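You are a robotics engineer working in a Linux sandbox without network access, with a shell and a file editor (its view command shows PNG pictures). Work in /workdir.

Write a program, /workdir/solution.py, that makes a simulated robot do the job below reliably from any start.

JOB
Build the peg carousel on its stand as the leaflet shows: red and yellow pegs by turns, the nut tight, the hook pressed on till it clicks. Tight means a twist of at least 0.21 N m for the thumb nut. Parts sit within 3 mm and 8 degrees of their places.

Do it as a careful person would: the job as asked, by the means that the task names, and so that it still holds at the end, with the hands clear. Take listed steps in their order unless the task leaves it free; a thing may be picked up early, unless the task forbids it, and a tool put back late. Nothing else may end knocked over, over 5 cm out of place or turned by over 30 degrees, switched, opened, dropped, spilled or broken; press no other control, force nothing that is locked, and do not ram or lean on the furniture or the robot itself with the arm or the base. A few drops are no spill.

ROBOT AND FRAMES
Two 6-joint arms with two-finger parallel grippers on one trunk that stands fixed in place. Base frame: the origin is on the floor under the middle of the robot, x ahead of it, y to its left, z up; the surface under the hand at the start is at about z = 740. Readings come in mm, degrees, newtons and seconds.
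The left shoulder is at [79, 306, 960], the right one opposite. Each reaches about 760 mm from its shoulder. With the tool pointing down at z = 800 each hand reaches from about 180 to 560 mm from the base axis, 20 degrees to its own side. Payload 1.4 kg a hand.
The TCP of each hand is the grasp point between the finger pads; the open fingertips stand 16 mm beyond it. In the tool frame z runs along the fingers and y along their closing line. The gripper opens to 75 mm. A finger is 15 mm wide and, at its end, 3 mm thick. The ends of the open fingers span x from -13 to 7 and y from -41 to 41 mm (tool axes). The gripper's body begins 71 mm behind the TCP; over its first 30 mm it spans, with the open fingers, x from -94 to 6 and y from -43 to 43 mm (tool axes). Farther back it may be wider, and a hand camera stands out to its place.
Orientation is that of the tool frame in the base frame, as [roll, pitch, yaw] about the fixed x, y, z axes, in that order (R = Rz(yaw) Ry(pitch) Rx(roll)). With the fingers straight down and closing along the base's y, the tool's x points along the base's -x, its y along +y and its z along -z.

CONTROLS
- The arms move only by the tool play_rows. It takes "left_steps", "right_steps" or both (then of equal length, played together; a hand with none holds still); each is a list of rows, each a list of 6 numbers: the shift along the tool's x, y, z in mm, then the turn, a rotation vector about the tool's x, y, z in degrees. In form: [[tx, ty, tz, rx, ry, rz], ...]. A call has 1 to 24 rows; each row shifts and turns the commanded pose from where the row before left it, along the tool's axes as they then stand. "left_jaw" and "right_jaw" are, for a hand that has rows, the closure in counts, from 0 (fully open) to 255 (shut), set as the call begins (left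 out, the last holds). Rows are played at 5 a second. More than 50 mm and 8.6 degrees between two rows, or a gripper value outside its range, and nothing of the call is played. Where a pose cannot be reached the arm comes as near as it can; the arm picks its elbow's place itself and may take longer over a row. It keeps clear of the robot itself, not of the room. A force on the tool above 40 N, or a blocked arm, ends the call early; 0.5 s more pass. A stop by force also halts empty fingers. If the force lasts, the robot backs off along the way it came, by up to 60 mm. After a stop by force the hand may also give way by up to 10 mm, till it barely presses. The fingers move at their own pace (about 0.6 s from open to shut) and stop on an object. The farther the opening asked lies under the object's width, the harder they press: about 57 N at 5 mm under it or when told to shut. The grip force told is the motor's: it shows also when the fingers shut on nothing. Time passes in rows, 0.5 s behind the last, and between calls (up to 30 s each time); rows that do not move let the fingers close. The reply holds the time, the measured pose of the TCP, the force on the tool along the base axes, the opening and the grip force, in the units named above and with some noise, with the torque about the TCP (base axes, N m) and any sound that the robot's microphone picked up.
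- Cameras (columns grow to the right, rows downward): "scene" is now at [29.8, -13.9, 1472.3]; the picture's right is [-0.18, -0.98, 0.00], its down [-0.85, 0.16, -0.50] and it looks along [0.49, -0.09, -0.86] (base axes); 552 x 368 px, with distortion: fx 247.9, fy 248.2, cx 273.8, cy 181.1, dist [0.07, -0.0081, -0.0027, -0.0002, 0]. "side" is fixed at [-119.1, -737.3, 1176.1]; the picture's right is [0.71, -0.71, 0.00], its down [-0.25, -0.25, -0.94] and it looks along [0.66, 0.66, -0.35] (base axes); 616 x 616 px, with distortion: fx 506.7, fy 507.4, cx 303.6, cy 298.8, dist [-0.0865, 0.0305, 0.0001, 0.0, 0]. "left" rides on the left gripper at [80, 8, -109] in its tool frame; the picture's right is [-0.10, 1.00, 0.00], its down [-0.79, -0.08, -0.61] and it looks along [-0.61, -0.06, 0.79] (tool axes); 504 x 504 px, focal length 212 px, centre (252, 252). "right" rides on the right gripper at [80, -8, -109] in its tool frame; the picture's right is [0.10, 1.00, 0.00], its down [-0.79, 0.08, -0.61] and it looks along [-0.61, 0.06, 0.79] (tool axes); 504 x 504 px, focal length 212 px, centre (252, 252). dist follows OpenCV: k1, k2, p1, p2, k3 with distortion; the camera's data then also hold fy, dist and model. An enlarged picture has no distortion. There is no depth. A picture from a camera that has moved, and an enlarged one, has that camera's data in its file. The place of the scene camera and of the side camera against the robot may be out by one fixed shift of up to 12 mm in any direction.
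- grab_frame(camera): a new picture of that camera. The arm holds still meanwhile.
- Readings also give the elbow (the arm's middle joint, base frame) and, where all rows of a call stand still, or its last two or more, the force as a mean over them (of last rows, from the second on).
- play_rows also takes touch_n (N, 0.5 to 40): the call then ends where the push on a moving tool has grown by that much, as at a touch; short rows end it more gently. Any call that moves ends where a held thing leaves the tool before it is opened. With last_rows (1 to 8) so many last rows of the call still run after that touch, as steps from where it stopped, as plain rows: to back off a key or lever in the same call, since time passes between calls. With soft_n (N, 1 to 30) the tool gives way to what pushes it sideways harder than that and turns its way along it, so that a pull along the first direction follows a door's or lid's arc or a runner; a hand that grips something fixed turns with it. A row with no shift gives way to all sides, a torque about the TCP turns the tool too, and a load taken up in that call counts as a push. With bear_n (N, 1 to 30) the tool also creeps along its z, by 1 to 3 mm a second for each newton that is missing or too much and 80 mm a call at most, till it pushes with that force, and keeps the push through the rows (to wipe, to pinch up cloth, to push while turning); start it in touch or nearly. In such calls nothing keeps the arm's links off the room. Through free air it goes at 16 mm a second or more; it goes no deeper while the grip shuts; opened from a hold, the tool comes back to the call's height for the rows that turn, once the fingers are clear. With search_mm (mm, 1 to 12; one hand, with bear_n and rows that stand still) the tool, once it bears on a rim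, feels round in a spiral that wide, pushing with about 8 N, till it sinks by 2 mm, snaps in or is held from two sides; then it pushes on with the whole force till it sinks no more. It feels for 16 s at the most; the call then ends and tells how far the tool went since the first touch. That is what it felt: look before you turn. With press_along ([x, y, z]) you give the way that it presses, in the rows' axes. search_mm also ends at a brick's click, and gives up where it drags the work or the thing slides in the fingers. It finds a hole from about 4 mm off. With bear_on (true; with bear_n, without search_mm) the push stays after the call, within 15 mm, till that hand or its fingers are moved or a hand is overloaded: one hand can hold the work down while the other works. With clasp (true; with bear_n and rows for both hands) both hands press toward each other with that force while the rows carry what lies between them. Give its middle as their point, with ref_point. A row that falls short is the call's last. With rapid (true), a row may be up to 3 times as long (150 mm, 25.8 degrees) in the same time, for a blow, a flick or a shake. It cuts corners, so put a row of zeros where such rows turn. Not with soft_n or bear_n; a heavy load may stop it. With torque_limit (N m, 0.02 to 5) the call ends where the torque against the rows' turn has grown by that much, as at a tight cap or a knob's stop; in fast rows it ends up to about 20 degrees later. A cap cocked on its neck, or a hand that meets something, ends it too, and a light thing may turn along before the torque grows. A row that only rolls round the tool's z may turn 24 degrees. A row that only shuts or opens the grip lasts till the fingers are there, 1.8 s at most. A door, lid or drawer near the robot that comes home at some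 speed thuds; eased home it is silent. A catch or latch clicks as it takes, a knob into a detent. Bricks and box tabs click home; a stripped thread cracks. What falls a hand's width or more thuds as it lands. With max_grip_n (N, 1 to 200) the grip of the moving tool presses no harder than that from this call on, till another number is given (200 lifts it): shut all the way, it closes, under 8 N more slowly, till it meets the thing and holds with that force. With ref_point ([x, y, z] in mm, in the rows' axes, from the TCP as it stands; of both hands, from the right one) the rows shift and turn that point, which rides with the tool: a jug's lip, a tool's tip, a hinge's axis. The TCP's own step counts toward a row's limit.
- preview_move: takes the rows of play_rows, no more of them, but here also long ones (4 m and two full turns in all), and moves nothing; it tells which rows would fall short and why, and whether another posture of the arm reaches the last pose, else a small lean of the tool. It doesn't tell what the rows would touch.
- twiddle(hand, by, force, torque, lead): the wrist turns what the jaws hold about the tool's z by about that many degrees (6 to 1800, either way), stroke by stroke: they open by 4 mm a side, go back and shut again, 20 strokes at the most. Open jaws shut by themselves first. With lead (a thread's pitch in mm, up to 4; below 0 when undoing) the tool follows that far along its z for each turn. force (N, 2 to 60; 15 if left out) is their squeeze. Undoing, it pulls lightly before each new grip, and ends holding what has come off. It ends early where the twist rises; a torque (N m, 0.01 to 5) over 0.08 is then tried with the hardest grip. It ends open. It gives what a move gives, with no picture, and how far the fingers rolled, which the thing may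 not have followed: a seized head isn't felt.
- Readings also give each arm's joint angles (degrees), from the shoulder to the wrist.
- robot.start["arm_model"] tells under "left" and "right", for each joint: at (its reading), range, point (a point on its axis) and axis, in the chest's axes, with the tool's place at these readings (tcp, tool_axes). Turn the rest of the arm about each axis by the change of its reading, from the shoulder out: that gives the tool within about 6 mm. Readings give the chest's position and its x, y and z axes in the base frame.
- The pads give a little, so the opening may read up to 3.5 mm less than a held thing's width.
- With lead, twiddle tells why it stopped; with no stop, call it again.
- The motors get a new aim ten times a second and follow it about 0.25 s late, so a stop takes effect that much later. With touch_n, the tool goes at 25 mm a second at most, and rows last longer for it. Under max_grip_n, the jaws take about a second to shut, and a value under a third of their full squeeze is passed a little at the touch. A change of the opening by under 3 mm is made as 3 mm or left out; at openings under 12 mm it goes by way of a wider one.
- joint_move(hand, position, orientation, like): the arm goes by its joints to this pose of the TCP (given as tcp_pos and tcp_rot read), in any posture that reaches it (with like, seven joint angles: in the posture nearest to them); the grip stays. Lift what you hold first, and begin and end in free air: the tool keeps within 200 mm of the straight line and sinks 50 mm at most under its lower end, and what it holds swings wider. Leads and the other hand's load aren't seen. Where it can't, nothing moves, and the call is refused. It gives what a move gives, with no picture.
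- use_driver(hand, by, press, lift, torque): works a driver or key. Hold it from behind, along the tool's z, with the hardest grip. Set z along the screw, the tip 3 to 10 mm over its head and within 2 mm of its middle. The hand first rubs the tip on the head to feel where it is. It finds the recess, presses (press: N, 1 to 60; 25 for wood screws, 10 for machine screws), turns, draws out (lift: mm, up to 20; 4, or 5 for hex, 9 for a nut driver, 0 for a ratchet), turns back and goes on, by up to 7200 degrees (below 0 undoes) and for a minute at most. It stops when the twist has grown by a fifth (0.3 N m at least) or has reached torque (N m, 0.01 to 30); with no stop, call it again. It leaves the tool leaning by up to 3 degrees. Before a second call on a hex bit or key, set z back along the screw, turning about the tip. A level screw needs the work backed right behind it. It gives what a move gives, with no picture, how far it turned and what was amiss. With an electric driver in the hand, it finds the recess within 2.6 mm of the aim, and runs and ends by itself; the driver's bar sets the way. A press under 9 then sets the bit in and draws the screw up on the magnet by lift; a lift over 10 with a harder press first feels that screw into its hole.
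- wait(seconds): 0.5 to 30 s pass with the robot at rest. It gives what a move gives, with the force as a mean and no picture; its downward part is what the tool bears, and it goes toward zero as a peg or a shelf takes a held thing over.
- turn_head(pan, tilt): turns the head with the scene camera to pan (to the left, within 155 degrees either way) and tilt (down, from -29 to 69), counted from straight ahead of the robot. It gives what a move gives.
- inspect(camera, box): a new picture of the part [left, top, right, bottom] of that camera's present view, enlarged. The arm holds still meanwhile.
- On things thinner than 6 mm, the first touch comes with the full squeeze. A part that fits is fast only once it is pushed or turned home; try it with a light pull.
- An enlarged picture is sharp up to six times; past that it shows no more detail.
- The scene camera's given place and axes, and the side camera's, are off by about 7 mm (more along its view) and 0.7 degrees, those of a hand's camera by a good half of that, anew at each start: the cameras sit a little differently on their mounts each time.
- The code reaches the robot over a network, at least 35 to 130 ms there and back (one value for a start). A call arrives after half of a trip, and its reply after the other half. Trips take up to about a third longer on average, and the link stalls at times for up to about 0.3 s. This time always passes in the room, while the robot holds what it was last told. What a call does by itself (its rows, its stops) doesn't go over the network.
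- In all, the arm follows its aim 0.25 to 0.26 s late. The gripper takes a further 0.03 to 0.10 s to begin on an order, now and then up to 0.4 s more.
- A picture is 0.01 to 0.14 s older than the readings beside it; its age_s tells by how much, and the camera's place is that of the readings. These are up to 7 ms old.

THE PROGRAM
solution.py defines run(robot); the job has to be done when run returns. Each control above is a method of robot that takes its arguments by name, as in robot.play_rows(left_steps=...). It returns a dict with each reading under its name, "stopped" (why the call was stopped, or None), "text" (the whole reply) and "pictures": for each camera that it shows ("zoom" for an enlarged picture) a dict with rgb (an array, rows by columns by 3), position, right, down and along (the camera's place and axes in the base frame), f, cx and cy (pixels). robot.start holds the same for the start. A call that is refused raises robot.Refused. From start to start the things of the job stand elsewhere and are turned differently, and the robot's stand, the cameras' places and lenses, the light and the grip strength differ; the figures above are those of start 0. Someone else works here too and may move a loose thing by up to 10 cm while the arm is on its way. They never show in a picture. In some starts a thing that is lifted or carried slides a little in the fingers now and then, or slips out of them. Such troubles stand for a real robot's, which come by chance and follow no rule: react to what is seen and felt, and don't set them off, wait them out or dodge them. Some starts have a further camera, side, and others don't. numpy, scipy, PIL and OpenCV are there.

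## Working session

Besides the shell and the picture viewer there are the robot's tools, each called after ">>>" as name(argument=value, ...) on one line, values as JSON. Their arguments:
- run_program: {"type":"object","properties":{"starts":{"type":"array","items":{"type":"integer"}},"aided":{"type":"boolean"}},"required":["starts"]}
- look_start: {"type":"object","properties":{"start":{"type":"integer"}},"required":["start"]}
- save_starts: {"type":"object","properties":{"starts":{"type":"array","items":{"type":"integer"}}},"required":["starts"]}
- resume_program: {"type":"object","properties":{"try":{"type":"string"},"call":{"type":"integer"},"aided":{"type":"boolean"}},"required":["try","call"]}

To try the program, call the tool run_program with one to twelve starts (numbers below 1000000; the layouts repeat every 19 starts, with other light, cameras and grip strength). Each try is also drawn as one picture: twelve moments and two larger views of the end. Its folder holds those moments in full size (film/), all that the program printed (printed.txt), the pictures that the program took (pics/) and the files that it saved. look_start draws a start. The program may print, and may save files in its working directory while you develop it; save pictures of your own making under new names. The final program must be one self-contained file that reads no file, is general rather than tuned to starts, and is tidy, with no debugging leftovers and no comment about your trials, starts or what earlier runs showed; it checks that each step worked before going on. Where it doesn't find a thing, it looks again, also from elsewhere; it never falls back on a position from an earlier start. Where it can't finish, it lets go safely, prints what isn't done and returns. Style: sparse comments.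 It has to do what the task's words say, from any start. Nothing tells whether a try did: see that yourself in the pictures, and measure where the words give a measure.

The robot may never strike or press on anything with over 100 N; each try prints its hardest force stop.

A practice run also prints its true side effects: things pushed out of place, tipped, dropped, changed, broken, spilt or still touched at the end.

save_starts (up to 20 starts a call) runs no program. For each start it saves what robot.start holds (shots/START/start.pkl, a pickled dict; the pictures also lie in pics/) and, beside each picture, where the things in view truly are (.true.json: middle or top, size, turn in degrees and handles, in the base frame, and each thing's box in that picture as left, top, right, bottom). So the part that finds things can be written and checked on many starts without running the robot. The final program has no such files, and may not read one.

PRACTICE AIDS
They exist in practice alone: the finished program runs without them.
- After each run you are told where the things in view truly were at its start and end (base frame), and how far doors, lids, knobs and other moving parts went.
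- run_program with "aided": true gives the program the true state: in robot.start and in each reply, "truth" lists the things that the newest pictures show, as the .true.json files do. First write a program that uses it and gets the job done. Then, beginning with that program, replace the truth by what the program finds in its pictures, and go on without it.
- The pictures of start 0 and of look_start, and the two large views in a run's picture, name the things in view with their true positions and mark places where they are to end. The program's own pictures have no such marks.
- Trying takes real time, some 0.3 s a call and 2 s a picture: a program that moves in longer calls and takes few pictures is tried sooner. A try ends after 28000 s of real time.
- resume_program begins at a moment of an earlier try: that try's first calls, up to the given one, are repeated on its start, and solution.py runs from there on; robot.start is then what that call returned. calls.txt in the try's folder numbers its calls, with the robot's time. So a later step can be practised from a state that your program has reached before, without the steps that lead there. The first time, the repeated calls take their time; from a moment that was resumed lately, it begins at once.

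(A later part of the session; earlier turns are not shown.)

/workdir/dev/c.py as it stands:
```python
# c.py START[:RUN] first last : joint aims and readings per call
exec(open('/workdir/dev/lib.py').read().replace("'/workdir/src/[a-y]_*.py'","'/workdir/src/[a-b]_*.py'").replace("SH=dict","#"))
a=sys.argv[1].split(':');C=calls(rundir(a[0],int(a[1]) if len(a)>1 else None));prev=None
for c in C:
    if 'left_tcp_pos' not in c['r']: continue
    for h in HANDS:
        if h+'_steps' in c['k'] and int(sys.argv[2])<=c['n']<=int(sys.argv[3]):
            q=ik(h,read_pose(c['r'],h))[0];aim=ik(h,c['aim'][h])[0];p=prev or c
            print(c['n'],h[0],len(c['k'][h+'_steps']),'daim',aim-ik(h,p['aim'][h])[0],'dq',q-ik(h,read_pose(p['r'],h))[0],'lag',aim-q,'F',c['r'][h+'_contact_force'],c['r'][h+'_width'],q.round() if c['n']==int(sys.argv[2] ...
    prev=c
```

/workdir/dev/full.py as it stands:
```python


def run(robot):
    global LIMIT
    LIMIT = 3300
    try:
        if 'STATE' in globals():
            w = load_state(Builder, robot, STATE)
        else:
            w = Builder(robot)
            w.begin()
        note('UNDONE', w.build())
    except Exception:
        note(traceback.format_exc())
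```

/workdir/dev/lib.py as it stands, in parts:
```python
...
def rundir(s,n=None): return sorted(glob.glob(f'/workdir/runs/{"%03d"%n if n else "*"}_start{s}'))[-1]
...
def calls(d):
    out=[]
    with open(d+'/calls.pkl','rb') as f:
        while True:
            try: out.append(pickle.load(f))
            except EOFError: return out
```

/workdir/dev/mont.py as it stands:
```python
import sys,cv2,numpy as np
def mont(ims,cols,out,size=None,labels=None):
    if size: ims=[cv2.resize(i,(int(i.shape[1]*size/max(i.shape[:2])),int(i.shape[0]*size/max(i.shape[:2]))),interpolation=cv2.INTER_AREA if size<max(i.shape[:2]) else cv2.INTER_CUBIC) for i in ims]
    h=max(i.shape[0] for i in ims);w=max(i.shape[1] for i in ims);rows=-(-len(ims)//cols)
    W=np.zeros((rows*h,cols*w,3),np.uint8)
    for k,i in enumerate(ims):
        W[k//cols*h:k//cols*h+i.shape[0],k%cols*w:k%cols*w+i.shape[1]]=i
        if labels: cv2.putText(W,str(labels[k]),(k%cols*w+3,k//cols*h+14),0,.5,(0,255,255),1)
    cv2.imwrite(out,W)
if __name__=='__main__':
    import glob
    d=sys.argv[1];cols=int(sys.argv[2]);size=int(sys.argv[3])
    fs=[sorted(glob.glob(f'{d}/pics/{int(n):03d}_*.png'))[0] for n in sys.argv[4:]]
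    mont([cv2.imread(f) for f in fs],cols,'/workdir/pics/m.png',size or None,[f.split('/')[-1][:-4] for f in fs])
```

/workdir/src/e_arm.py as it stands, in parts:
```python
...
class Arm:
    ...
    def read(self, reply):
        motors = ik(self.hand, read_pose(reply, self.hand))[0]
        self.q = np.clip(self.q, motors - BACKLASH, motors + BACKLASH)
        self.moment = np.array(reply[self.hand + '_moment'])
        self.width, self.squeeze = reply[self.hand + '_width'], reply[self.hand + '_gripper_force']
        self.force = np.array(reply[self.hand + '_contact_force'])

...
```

```bash
cd /workdir; grep -A1 "of 16.2" runs/022_start*/out.txt | grep -v "^--" | cut -c10-150 | head -70
```

```text
start0/out.txt:298 503s grip width 0.0 of 16.2 [27.72 -9.16 31.25 -2.43 -4.31 -0.04] 
start0/out.txt-300 507s TROUBLE the fingers missed a part 
start1/out.txt:541 754s grip width 11.4 of 16.2 [-0.3  -0.83  0.81  0.07  0.26 -0.06] 
start1/out.txt-543 756s held arm ['0.81', '0.46'] [-1.84  3.19 -1.24 15.53  2.94 -9.53]  [v113]
start14/out.txt:278 468s grip width 11.3 of 16.2 [ 0.77  1.38  0.02 -0.52 -0.12 -0.07] 
start14/out.txt-280 470s held arm ['0.82', '0.55'] [  0.2   -3.86   0.17 -17.91  -1.21   2.33]  [v065]
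start14/out.txt:399 653s grip width 6.3 of 16.2 [ 1.07 -0.05  3.92  0.09 -0.02 -0.16] 
start14/out.txt-401 657s held arm ['0.40', '0.43'] [ -1.44  -9.68   2.6  -37.77  -1.72  -6.11]  [v096]
start14/out.txt:439 728s grip width 10.3 of 16.2 [ 0.03 -0.16  0.69  0.17  0.65 -0.13] 
start14/out.txt-441 730s held arm ['0.76', '0.76'] [-0.1   4.68  1.11 18.09  1.32  2.66]  [v107]
start14/out.txt:746 1120s grip width 10.3 of 16.2 [-1.32  1.11 -1.   -0.91  0.57 -0.6 ] 
start14/out.txt-748 1122s held arm ['0.32', '0.58'] [-0.09  4.51  0.82 18.41 -1.83  1.59]  [v164]
start2/out.txt:446 772s grip width 11.5 of 16.2 [ 1.26  6.76 -3.57  3.14 -0.41  1.95] 
start2/out.txt-448 774s held arm ['0.86', '0.63'] [-1.31  3.86  1.92 26.3   3.21  8.  ]  [v113]
start2/out.txt:852 1346s grip width 0.0 of 16.2 [ 6.99  8.58 35.2  -0.05 -6.01  2.07] 
start2/out.txt-854 1350s TROUBLE the fingers missed a part 
start2/out.txt:879 1386s grip width 0.0 of 16.2 [ 7.88  4.26 29.82 -1.4  -7.82  1.79] 
start2/out.txt-881 1390s TROUBLE the fingers missed a part 
start2/out.txt:920 1453s grip width 0.0 of 16.2 [ 7.77 12.45 31.53 -1.79 -9.4   3.9 ] 
start2/out.txt-922 1456s TROUBLE the fingers missed a part 
start2/out.txt:947 1495s grip width 0.0 of 16.2 [ 3.63 12.7  27.64  0.33 -4.84  4.13] 
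start2/out.txt-949 1498s TROUBLE the fingers missed a part 
start2/out.txt:1001 1576s grip width 0.0 of 16.2 [ 9.03  7.27 35.46  1.01 -7.08  3.16] 
start2/out.txt-1003 1580s TROUBLE the fingers missed a part 
start3/out.txt:183 265s grip width 11.2 of 16.2 [ 1.4   0.23  1.98  0.29 -0.68  0.07] 
start3/out.txt-185 267s held arm ['0.87', '0.60'] [-0.32  3.63  1.08 17.55  3.33 -3.15]  [v046]
start3/out.txt:269 382s grip width 10.9 of 16.2 [ 1.91  0.96  3.32 -0.59 -0.2  -0.33] 
start3/out.txt-271 384s held arm ['0.76', '0.38'] [ -2.58  -5.29   6.91 -25.64   6.57  12.73]  [v063]
start9/out.txt:428 833s grip width 11.3 of 16.2 [ 2.02  0.99  3.38 -0.29 -0.3  -0.07] 
start9/out.txt-430 835s held arm ['0.69', '0.77'] [ 1.53  3.82  0.99 16.96  0.6  -5.32]  [v129]
start9/out.txt:507 957s grip width 11.0 of 16.2 [ 0.39 -1.89 -1.62  0.08 -0.75 -0.19] 
start9/out.txt-509 959s held arm ['0.91', '0.51'] [ -1.73  -6.76   1.26 -27.41   3.28   7.56]  [v151]
```

```bash
cd /workdir; export OMP_NUM_THREADS=1; show(){ echo "=== $1"; sed -n "$2p" runs/022_start$1/out.txt | grep -v "STATE\|plan " | cut -c1-175; }; show 0 196,207; show 2 526,537; python3 dev/c.py 2:22 840 852 | cut -c1-220; python3 - <<'E'
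import cv2,numpy as np
a=cv2.imread('/workdir/runs/022_start2/film/10_1380s.png');print(a.shape)
b=cv2.imread('/workdir/runs/022_start2/film/11_1624s.png')
cv2.imwrite('/workdir/pics/m.png',np.hstack([cv2.resize(x[40:260,40:330],None,fx=3,fy=3,interpolation=cv2.INTER_CUBIC) for x in (a,b)]))
E
```

```text
=== 0
283 473s sits ('arm', 30) [ 0.08  0.2  -0.03 -0.81 -0.04 -0.05] [0.92 0.13] 
283 473s survey [('cover', [96.0, -306.0, 7.0]), ('hook', [20.0, -200.0, 39.0]), ('red', [-108.0, -167.0, 14.0]), ('red', [-23.0, -371.0, 32.0]), ('red', [-55.0, -271.0, 37.0]
283 473s travel left 38 0.0 [-12.  43.  83.  36.  20.  83.] 
286 491s look left sup 0.78 n 500 tries 0 doubt 4 [ 0.13 -0.28 -1.13  0.18  0.01 -0.01]  [v068]
287 491s examine arm mean 0.76 sup 0.76 [ 0.92  1.04 -1.71  0.89  1.58  0.89]  [v069]
297 501s refit arm [0.82 0.07] [ 0.46  0.43  0.41  0.91 -0.01  0.27]  [v070]
298 503s grip width 0.0 of 16.2 [27.72 -9.16 31.25 -2.43 -4.31 -0.04] 
300 507s TROUBLE the fingers missed a part 
=== 2
837 1318s sits ('arm', 150) [-0.57 -0.06 -0.49  0.36 -0.52  0.57] [0.94 0.08] 
837 1318s sits ('arm', 90) [-0.09  0.17 -0.17 -0.25 -0.04  0.02] [0.95 0.14] 
837 1318s sits ('arm', 270) [-0.29 -0.19 -0.16  0.03 -0.4  -0.19] [0.94 0.06] 
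837 1318s survey [('cover', [62.0, -316.0, 7.0]), ('hook', [-5.0, -222.0, 8.0]), ('red', [-28.0, -389.0, 32.0]), ('red', [-82.0, -190.0, 32.0]), ('red', [-56.0, -269.0, 38.0])
837 1318s travel left 32 0.0 [-0. 46. 85.  7. 10. 41.] 
840 1334s look left sup 0.85 n 563 tries 0 doubt 4 [-1.04 -0.4  -0.67 -0.28  0.24 -0.13]  [v186]
841 1334s examine arm mean 0.88 sup 0.87 [ 0.53  0.12  0.08 -0.34  0.83  0.22]  [v187]
851 1344s refit arm [0.85 0.04] [-0.65  0.52  0.58 -0.23 -0.09 -0.18]  [v188]
852 1346s grip width 0.0 of 16.2 [ 6.99  8.58 35.2  -0.05 -6.01  2.07] 
854 1350s TROUBLE the fingers missed a part 
842 l 1 daim [ 0.83 -4.34  4.01 -3.09 -0.74 -1.79] dq [ 0.27 -2.11  3.21 -3.2  -0.83 -0.87] lag [-0.28  2.59 -3.47  3.47  1.12  1.07] F [4.8, 0.1, -2.2] 36.0 
843 l 7 daim [ -1.21  10.11 -10.54   5.11   0.48   1.2 ] dq [ -0.5    8.07 -10.04   4.03   0.26   0.66] lag [-0.99  4.63 -3.97  4.55  1.34  1.62] F [-5.8, -0.1, 0.5] 36.0 
844 l 10 daim [-0.54  6.76 -7.51  0.7   0.38 -0.37] dq [-0.52  6.62 -7.45  0.72 -0.03  0.11] lag [-1.01  4.78 -4.03  4.52  1.74  1.14] F [-2.7, 0.2, 0.5] 36.0 
845 l 1 daim [ 0.08 -1.32 -0.27  0.27  0.25  0.25] dq [ 0.04 -0.11 -0.32  0.62  0.06  0.04] lag [-0.97  3.57 -3.98  4.18  1.94  1.35] F [3.4, -0.2, -1.2] 36.0 
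846 l 1 daim [ 0.01  0.1  -0.28  0.1   0.25  0.24] dq [ 0.03  0.03 -0.01  0.    0.43  0.07] lag [-0.99  3.64 -4.25  4.28  1.76  1.52] F [-1.5, -0.1, -0.9] 36.0 
847 l 1 daim [ 0.05 -0.01 -0.26  0.09 -0.71  0.23] dq [ 0.03  0.04 -0.34  0.21 -0.12  0.19] lag [-0.97  3.6  -4.17  4.16  1.17  1.56] F [-1.3, -0.3, -1.8] 36.0 
848 l 1 daim [-0.01  0.04 -0.09  0.14  0.05  0.11] dq [-0.03  0.02 -0.05  0.03  0.05  0.05] lag [-0.96  3.61 -4.2   4.27  1.17  1.61] F [-1.7, 0.2, -1.5] 36.0 
849 l 1 daim [ 0.    0.01 -0.07  0.15  0.06 -0.65] dq [-0.05 -0.05  0.03  0.07 -0.03 -0.1 ] lag [-0.9   3.67 -4.31  4.36  1.26  1.06] F [-2.7, 0.0, -0.1] 36.0 
850 l 1 daim [-0.    0.01 -0.11  0.13  0.05  0.11] dq [-0.02 -0.02  0.05 -0.1  -0.09 -0.03] lag [-0.88  3.7  -4.47  4.59  1.4   1.2 ] F [-3.4, 0.0, -0.7] 36.0 
852 l 1 daim [ 0.84 -3.15  4.13 -4.29 -1.11 -0.94] dq [ 0.44 -2.24  3.45 -3.59 -0.61 -0.69] lag [-0.48  2.79 -3.79  3.88  0.9   0.95] F [-3.8, 0.1, -0.5] 0.0 
(400, 640, 3)
```

```bash
cd /workdir; export OMP_NUM_THREADS=1; python3 dev/c.py 0:22 270 292 | cut -c1-220; grep "^272 " runs/022_start0/out.txt | head -1 | cut -c1-400; sed -n 272,273p runs/022_start0/calls.txt | cut -c1-400; python3 - <<'E'
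exec(open('/workdir/dev/lib.py').read().replace("'/workdir/src/[a-y]_*.py'","'/workdir/src/[a-b]_*.py'").replace("SH=dict","#"))
for c in calls(rundir(0,22)):
    if c['n']==272: print(c['r']['text'])
E
```

```text
270 l 7 daim [ 4.81 -1.07 -7.87 12.96  1.54  6.2 ] dq [  4.31   2.22 -10.29  14.13   0.63   4.94] lag [ 0.17 -2.32  2.27 -1.61  0.31  0.63] F [4.1, -0.2, -0.9] 41.3 [-7. 78. 24. 79. 41. 83.]
271 l 1 daim [-0.35  2.15 -2.14  1.5  -0.44 -0.64] dq [-0.06  0.13  0.47 -0.25  0.07 -0.05] lag [-0.12 -0.29 -0.33  0.13 -0.2   0.04] F [2.5, -1.0, 0.0] 50.3 
272 l 15 daim [-17.09 -34.11  62.67 -49.62 -55.27 -11.03] dq [-17.56 -36.    65.3  -46.15 -55.89 -10.9 ] lag [ 0.35  1.6  -2.97 -3.33  0.42 -0.1 ] F [-4.0, 2.6, -1.5] 50.3 
273 l 24 daim [119.62 -55.08  18.67  50.82  14.9  -72.76] dq [ 82.66 -36.78  13.35  29.47  13.06 -50.29] lag [ 37.32 -16.7    2.36  18.02   2.25 -22.56] F [3.6, 2.7, -1.3] 50.3 
274 l 14 daim [0. 0. 0. 0. 0. 0.] dq [ 38.   -16.06   6.72  14.31   4.58 -21.32] lag [-0.69 -0.64 -4.37  3.71 -2.33 -1.25] F [0.8, 3.3, 0.6] 50.3 
284 l 24 daim [-107.47   54.62  -22.32  -45.07   19.71   84.38] dq [-72.28  35.16 -16.74 -29.18  13.31  54.25] lag [-35.87  18.81  -9.94 -12.18   4.06  28.88] F [-4.1, -2.3, -0.9] 50.3 
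285 l 15 daim [0. 0. 0. 0. 0. 0.] dq [-35.89  17.78 -11.07 -12.57   4.42  27.96] lag [ 0.01  1.04  1.13  0.39 -0.36  0.93] F [-5.1, 0.8, -0.4] 50.3 
288 l 1 daim [ 0.13 -1.08 -1.08 -0.33  0.17 -0.94] dq [-0.12  0.04 -1.35 -0.52 -0.03 -0.42] lag [ 0.26 -0.08  1.4   0.58 -0.16  0.41] F [-4.9, 1.5, -0.6] 36.3 
289 l 7 daim [-1.22  6.73 -3.14  1.62 -2.17 -1.29] dq [-1.07  5.71 -3.26  0.98 -1.23 -0.89] lag [ 0.1   0.94  1.51  1.21 -1.1   0.01] F [-5.1, 0.8, 0.6] 36.3 
290 l 8 daim [-1.12  4.79 -2.27 -3.82 -0.46 -1.07] dq [-1.05  4.13 -2.92 -2.31 -0.72 -1.11] lag [ 0.03  1.59  2.15 -0.29 -0.84  0.05] F [-4.8, 1.4, 1.6] 36.1 
291 l 1 daim [ 0.56  0.13 -0.09  1.7  -0.19  0.61] dq [ 0.18  0.17 -0.37  0.42 -0.07  0.08] lag [ 0.42  1.55  2.44  0.99 -0.96  0.59] F [-6.0, 0.2, 2.8] 36.3 
292 l 1 daim [ 0.17  0.22 -0.32  0.39 -0.15  0.22] dq [ 0.08  0.09 -0.18  0.18  0.01  0.01] lag [ 0.5   1.68  2.3   1.2  -1.12  0.8 ] F [-5.3, 0.5, 2.1] 36.1 
272 464s !! play_rows stopped in row 15 (left hand): the arm was blocked (hand on something outside); the commanded pose is now the measured one [] 
272 464.1 s play_rows
273 469.5 s play_rows
time_s: 464.1
left_tcp_pos: [517.1, 182.6, 814.0]
left_tcp_rot: [161.2, -9.2, 86.5]
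left_contact_force: [-4.0, 2.6, -1.5]
left_moment: [0.01, 0.0, -0.04]
left_width: 50.3
left_gripper_force: 0.1
left_joint angles: [24.6, 42.6, 0.0, 89.6, 33.0, 104.9, -72.4]
left_elbow: [241.0, 216.8, 1154.1]
right_tcp_pos: [42.2, -497.7, 1009.9]
right_tcp_rot: [179.9, 4.1, 84.6]
right_contact_force: [-0.2, 0.5, 0.7]
right_moment: [-0.01, 0.0, 0.02]
right_width: 20.2
right_gripper_force: 0.2
right_joint angles: [-95.2, -9.8, 0.0, 106.1, 79.6, 90.0, 0.2]
right_elbow: [62.0, -274.9, 1220.1]
left joints allow a turn about the tool's z of: [40.0, -200.0]
chest position: [0.0, 0.1, 960.1]
chest axes: [[1.0, 0.0, 0.0], [0.0, 1.0, 0.0], [0.0, 0.0, 1.0]]
head pan, tilt: [0.1, 57.0]
stops so far: 1
stopped in row 15 (left hand): the arm was blocked (hand on something outside); the commanded pose is now the measured one
```

```bash
cd /workdir; wc -l src/*.py dev/xp.py dev/full.py; cat src/a_math.py src/e_arm.py
```

```text
   156 src/a_math.py
   125 src/b_solid.py
    89 src/c_model.py
   251 src/d_vision.py
   181 src/e_arm.py
   271 src/f_find.py
   140 src/g_room.py
   126 src/h_plan.py
   359 src/h_route.py
   255 src/i_see.py
   203 src/j_skill.py
   177 src/k_fasten.py
   133 src/l_job.py
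    82 dev/xp.py
    14 dev/full.py
  2562 total
import copy
import time  #DBG

import cv2
import numpy as np
from scipy.optimize import least_squares
from scipy.spatial import ConvexHull
from scipy.spatial.transform import Rotation

HANDS = ('left', 'right')
OTHER = {'left': 'right', 'right': 'left'}
EX, EY, EZ = np.eye(3)


# ---------------------------------------------------------------- rigid motions

def rot(axis, deg):
    """Rotation matrix (or a stack of them) about a unit axis."""
    a = np.radians(deg)[..., None, None]
    S = np.cross(np.eye(3), axis)
    return np.eye(3) + np.sin(a) * S + (1 - np.cos(a)) * (S @ S)


def pose(R=None, p=(0, 0, 0)):
    R = np.eye(3) if R is None else np.asarray(R)
    p = np.asarray(p, float)
    T = np.zeros(np.broadcast_shapes(R.shape[:-2], p.shape[:-1]) + (4, 4))
    T[..., :3, :3], T[..., :3, 3], T[..., 3, 3] = R, p, 1
    return T


def inv(T):
    R = np.swapaxes(T[..., :3, :3], -1, -2)
    return pose(R, -(R @ T[..., :3, 3:])[..., 0])


def apply(T, P):
    P = np.asarray(P, float)
    if P.ndim == 1:
        return T[..., :3, :3] @ P + T[..., :3, 3]
    return P @ np.swapaxes(T[..., :3, :3], -1, -2) + T[..., None, :3, 3]


def shifted(T, d):
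    T = T.copy()
    T[..., :3, 3] += d
    return T


def turned(T, R, about):
    """T turned by R about a point, both given in the outer frame."""
    about = np.asarray(about, float)
    return pose(R, about - R @ about) @ T


def from_vec(v):
    v = np.asarray(v, float)
    return pose(Rotation.from_rotvec(np.radians(v[..., 3:])).as_matrix(), v[..., :3])


def to_vec(T):
    return np.concatenate([T[..., :3, 3], np.degrees(Rotation.from_matrix(T[..., :3, :3]).as_rotvec())], -1)


def gap(A, B):
    """Distance (mm) and angle (degrees) between two poses."""
    v = to_vec(inv(A) @ B)
    return np.linalg.norm(v[:3]), np.linalg.norm(v[3:])


def blend(A, B, s):
    v = to_vec(inv(A) @ B)
    return A @ from_vec(np.multiply.outer(s, v))


def unit(v):
    v = np.asarray(v, float)
    return v / np.maximum(np.linalg.norm(v, axis=-1, keepdims=True), 1e-12)


def angle(a, b):
    return np.degrees(np.arccos(np.clip(np.sum(unit(a) * unit(b), -1), -1, 1)))


def swing(a, b):
    """The smallest rotation that takes direction a to direction b."""
    axis = np.cross(a, b)
    if np.linalg.norm(axis) < 1e-9:
        axis = np.cross(a, EX if abs(a[0]) < 0.9 else EY)
    return rot(unit(axis), angle(a, b))


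def wrap(deg):
    return (np.asarray(deg) + 180) % 360 - 180


# ---------------------------------------------------------------- arm kinematics
# Joints: base turn, shoulder, elbow, wrist pitch, wrist swing (0 = straight), roll.

SHOULDER_OUT, UPPER_ARM, FOREARM, FOREARM_BEND, WRIST = 20.0, 264.0, 252.24, 13.76, 74.0
TOOL_OFFSET = np.array([44.0, 0.0, 166.3])
ARM_BASE = {'left': np.array([60.0, 300.0, 960.0]), 'right': np.array([60.0, -300.0, 960.0])}
LOW, HIGH = np.array([-120, -60, 26.0, -87, -87, -117]), np.array([120, 115, 160.0, 87, 87, 117])


def arm_chain(hand, q):
    """Tool pose and the points shoulder, elbow, wrist pitch, wrist centre."""
    q = np.asarray(q, float)
    R1 = rot(EZ, q[..., 0])
    shoulder = ARM_BASE[hand] + R1 @ (SHOULDER_OUT * EX)
    elbow = shoulder + R1 @ rot(EY, q[..., 1]) @ (UPPER_ARM * EZ)
    pitch = elbow + R1 @ rot(EY, q[..., 1] + q[..., 2] - FOREARM_BEND) @ (FOREARM * EZ)
    R4 = R1 @ rot(EY, q[..., 1] + q[..., 2] + q[..., 3])
    wrist = pitch + R4 @ (WRIST * EZ)
    R = R4 @ rot(EX, q[..., 4]) @ rot(EZ, q[..., 5])
    return pose(R, wrist + R @ TOOL_OFFSET), np.stack([shoulder, elbow, pitch, wrist], -2)


def fk(hand, q):
    return arm_chain(hand, q)[0]


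def ik(hand, T, zero=0.0):
    """Joint readings (elbow up) and the margin in degrees to the nearest limit; below 0 is out of reach."""
    R = T[..., :3, :3]
    w = T[..., :3, 3] - R @ TOOL_OFFSET - ARM_BASE[hand]
    q0 = np.degrees(np.arctan2(w[..., 1], w[..., 0]))
    M = rot(EZ, -q0) @ R
    q4 = np.degrees(np.arcsin(np.clip(-M[..., 1, 2], -1, 1)))
    q5 = np.degrees(np.arctan2(M[..., 1, 0], M[..., 1, 1]))
    total = np.arctan2(M[..., 0, 2], M[..., 2, 2])
    r = np.hypot(w[..., 0], w[..., 1]) - SHOULDER_OUT - WRIST * np.sin(total)
    z = w[..., 2] - WRIST * np.cos(total)
    d = np.hypot(r, z)
    bend = np.arccos(np.clip((d * d - UPPER_ARM ** 2 - FOREARM ** 2) / (2 * UPPER_ARM * FOREARM), -1, 1))
    q1 = np.degrees(np.arctan2(r, z) - np.arctan2(FOREARM * np.sin(bend), UPPER_ARM + FOREARM * np.cos(bend)))
    q2 = np.degrees(bend) + FOREARM_BEND
    q = np.stack([q0, q1, q2, wrap(np.degrees(total) - q1 - q2), q4, q5], -1) - zero
    margin = np.minimum(q - LOW, HIGH - q).min(-1)
    return q, np.where(d > UPPER_ARM + FOREARM, margin + UPPER_ARM + FOREARM - d, margin)


def read_pose(reply, hand):
    return pose(Rotation.from_euler('xyz', reply[hand + '_tcp_rot'], degrees=True).as_matrix(),
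                reply[hand + '_tcp_pos'])


def read_joints(reply, hand):
    a = np.array(reply[hand + '_joint angles'], float)
    s = -1 if hand == 'left' else 1
    return np.array([s * a[0], a[1], a[3], a[4], s * (a[5] - 90), s * a[6]])


def joints_told(hand, q):
    s = -1 if hand == 'left' else 1
    return [float(v) for v in (s * q[0], q[1], 0, q[2], q[3], 90 + s * q[4], s * q[5])]


# ---------------------------------------------------------------- one arm: calibration and motion

DEAD_BAND = np.array([0.38, 0.85, 0.5, 0.45, 0.46, 0.42])
BACKLASH = np.array([0.16, 0.03, 0.03, 0.02, 0.04, 0.02])
STIFFNESS = np.array([1.4, 1.4, 1.4, 0.175, 0.175, 0.175])  # N m to a degree
LEAST_STEP = np.array([0.02, 0.04, 0.04, 0.05, 0.05, 0.1])
LOCAL_ERROR = np.array([1.0, 1.0, 1.0, 0.3, 0.3, 0.3])


class Calibration:
    """A Kalman filter on the joints' zeros, a shift of the base and an error that is local to a posture."""

    def __init__(self, hand):
        self.hand, self.last = hand, None
        self.x = np.zeros(15)
        self.P = np.diag(np.r_[1.0, 1.2, 1.2, 2.2, 2.0, 2.2, 12, 12, 9, LOCAL_ERROR] ** 2)
        # The readings are best in the middle of the work space, so the shift goes with the zeros.
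        middle = np.array([0, 25, 85, 65, 0, 0.0])
        link = np.eye(15)
        link[6:9, :6] = -self.jacobian(middle, np.eye(4))[:3, :6]
        self.P = link @ self.P @ link.T

    def tool(self, q, kit, x=None):
        x = self.x if x is None else x
        T = fk(self.hand, q + x[:6])
        T = pose(from_vec(x[9:])[:3, :3] @ T[..., :3, :3], T[..., :3, 3] + x[6:9] + x[9:12])
        return inv(kit) @ T

    def joints(self, T, kit):
        T, x = kit @ T, self.x
        return ik(self.hand, pose(from_vec(x[9:])[:3, :3].T @ T[..., :3, :3], T[..., :3, 3] - x[6:9] - x[9:12]), x[:6])

    def jacobian(self, q, kit):
        T = self.tool(q, kit)
        return np.array([offset_from(self.tool(q, kit, self.x + d), T, np.zeros(3)) for d in np.eye(15) * 0.01]).T * 100

    def expect(self, q, kit, drift=0.2):
        """The covariance of the tool's pose at a posture."""
        if self.last is not None:
            keep = np.r_[np.ones(9), np.full(6, np.exp(-np.abs(q - self.last) @ [8, 8, 6, 4, 3, 2] / 250))]
            self.x = self.x * keep
            self.P = self.P * np.outer(keep, keep) + np.diag((1 - keep ** 2) * np.r_[np.zeros(9), LOCAL_ERROR ** 2])
        self.P = self.P + np.diag(np.r_[np.zeros(9), drift * LOCAL_ERROR] ** 2)
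        self.last = q
        J = self.jacobian(q, kit)
        return J @ self.P @ J.T

    def learn(self, q, kit, T, info):
        """Take in a tool pose that was fitted with the expected covariance as its prior."""
        J = self.jacobian(q, kit)
        S = J @ self.P @ J.T
        gain = self.P @ J.T @ np.linalg.inv(S)
        for _ in range(2):
            self.x = self.x + gain @ offset_from(T, self.tool(q, kit), np.zeros(3))
        self.P = self.P - gain @ (S - np.linalg.inv(info)) @ gain.T


class Arm:
    """Poses are true ones in the kit frame; q and aim are as the robot reads and commands them."""

    def __init__(self, rig, hand):
        self.rig, self.hand, self.cal, self.q = rig, hand, Calibration(hand), np.zeros(6)
        self.read(rig.reply)
        self.aim = read_pose(rig.reply, hand)
        self.mount = inv(self.aim) @ camera_pose(rig.reply['pictures'][hand])
        self.lag = np.array([-DEAD_BAND, DEAD_BAND])
        self.held, self.grip, self.grade, self.gains = None, None, None, np.ones(3)

    def read(self, reply):
        motors = ik(self.hand, read_pose(reply, self.hand))[0]
        self.q = np.clip(self.q, motors - BACKLASH, motors + BACKLASH)
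        self.moment = np.array(reply[self.hand + '_moment'])
        self.width, self.squeeze = reply[self.hand + '_width'], reply[self.hand + '_gripper_force']
        self.force = np.array(reply[self.hand + '_contact_force'])

    def tool(self, q=None):
        return self.cal.tool(self.q if q is None else q, self.rig.kit)

    def joints(self, T):
        return self.cal.joints(T, self.rig.kit)

    def load(self):
        """The pose of the held part."""
        return self.tool() @ inv(self.grip)

    def play(self, aims, **options):
        """Play joint aims as rows. Returns why the robot stopped, if it did."""
        rows = []
        for T in fk(self.hand, np.array(aims)):
            v = to_vec(inv(self.aim) @ T)
            count = int(max(np.linalg.norm(v[:3]) / 48, np.linalg.norm(v[3:]) / 8.3)) + 1
            for X in blend(self.aim, T, np.arange(1, count + 1) / count):
                v = to_vec(inv(self.aim) @ X)
                rows.append([round(float(a), 1) for a in v[:3]] + [round(float(a), 2) for a in v[3:]])
                self.aim = self.aim @ from_vec(rows[-1])
        for first in range(0, len(rows), 24):
            stopped = self.rig.call('play_rows', **{self.hand + '_steps': rows[first:first + 24]}, **options)['stopped']
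            if stopped:
                self.aim = fk(self.hand, self.q)
                return stopped

    def rates(self, q, point):
        """How a point of the tool shifts and turns for a degree of each joint."""
        return np.array([offset_from(self.tool(q + d), self.tool(q), point) for d in np.eye(6) * 0.01]).T * 100

    def lead(self, q, point, force):
        """How far the joints' aims must lead for a point of the tool to bear down with a force."""
        return -force * np.degrees(self.rates(q, point)[2]) / 1000 / STIFFNESS

    def follow(self, path, trust=1.0, free=True, **options):
        """Go along joint positions, with each joint's aim ahead by its friction."""
        start, ahead = self.q, ik(self.hand, self.aim)[0] - self.q
        at, aims = start.copy(), []
        way = np.zeros(6)
        moving = np.abs(np.array(path) - start).max(0) > LEAST_STEP
        for q in path:
            step = moving & (np.abs(q - at) > LEAST_STEP)
            way, at = np.where(step, np.sign(q - at), way), np.where(step, q, at)
            lag = np.where(way > 0, self.lag[1], self.lag[0])
            taut = ahead / lag > 0.6
            aims.append(np.where(way == 0, start + 0.6 * ahead,
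                                 q + np.where(taut & (np.abs(q - start) < 0.5), ahead, trust * lag)))
        stopped = self.play(aims, **options)
        if not stopped and free:
            seen = ik(self.hand, self.aim)[0] - self.q
            for side, sign in enumerate((-1, 1)):
                moved = (way == sign) & ((self.q - start) * sign > 0.15)
                new = sign * np.clip(sign * seen, 0.4 * DEAD_BAND, 1.6 * DEAD_BAND)
                self.lag[side] += np.where(moved, 0.3 * (new - self.lag[side]), 0)
        return stopped

    def line(self, T, step=6.0, **options):
        """Go straight to a pose."""
        now = self.tool()
        far, turn = gap(now, T)
        count = int(max(far / step, turn / step * 2)) + 1
        return self.follow(self.joints(blend(now, T, np.arange(1, count + 1) / count))[0], **options)

    def settle(self, T, point=(0, 0, 0), near=(0.5, 0.5, 0.7), lean=0.8, tries=10):
        """Bring a point of the tool to where it is at pose T. Returns the error left, in tolerances."""
        scale = np.r_[near, lean, lean, lean]
        for n in range(tries + 1):
            error = offset_from(T, self.tool(), point) / scale
            if np.abs(error).max() < 1 or n == tries:
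                return np.abs(error).max()
            J = self.rates(self.q, point) / scale[:, None]
            turn = np.linalg.solve(J.T @ J + np.eye(6) * 0.5, J.T @ error)
            if self.follow([self.q + turn], trust=0.8):
                return np.inf

    def jaw(self, opening, force=200):
        """Set the fingers. The aim goes slack first, so that friction keeps the arm where it is."""
        counts = int(np.clip(round(255 * (1 - opening / 75)), 0, 255))
        self.play([self.q + self.lag.mean(0)], max_grip_n=force, **{self.hand + '_jaw': counts})
        for _ in range(3):
            if abs(self.width - opening) > 3 and self.squeeze < min(0.5 * force, 4):
                self.rig.call('wait', seconds=0.5)


class Rig:
    """The robot, with its latest readings."""

    def __init__(self, robot):
        self.robot, self.reply, self.kit, self.clicks = robot, robot.start, np.eye(4), 0
        self.arms = {hand: Arm(self, hand) for hand in HANDS}

    def call(self, name, **arguments):
        self.reply = getattr(self.robot, name)(**arguments)
        self.clicks += any(line.startswith('heard') and ('snap' in line or 'click' in line)
                           for line in self.reply['text'].splitlines())
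        if 'left_tcp_pos' in self.reply:
            for arm in self.arms.values():
                arm.read(self.reply)
        return self.reply

    def picture(self, camera, box=None):
        if box is None:
            return self.call('grab_frame', camera=camera)['pictures'][camera]
        return self.call('inspect', camera=camera, box=[int(v) for v in box])['pictures']['zoom']
```

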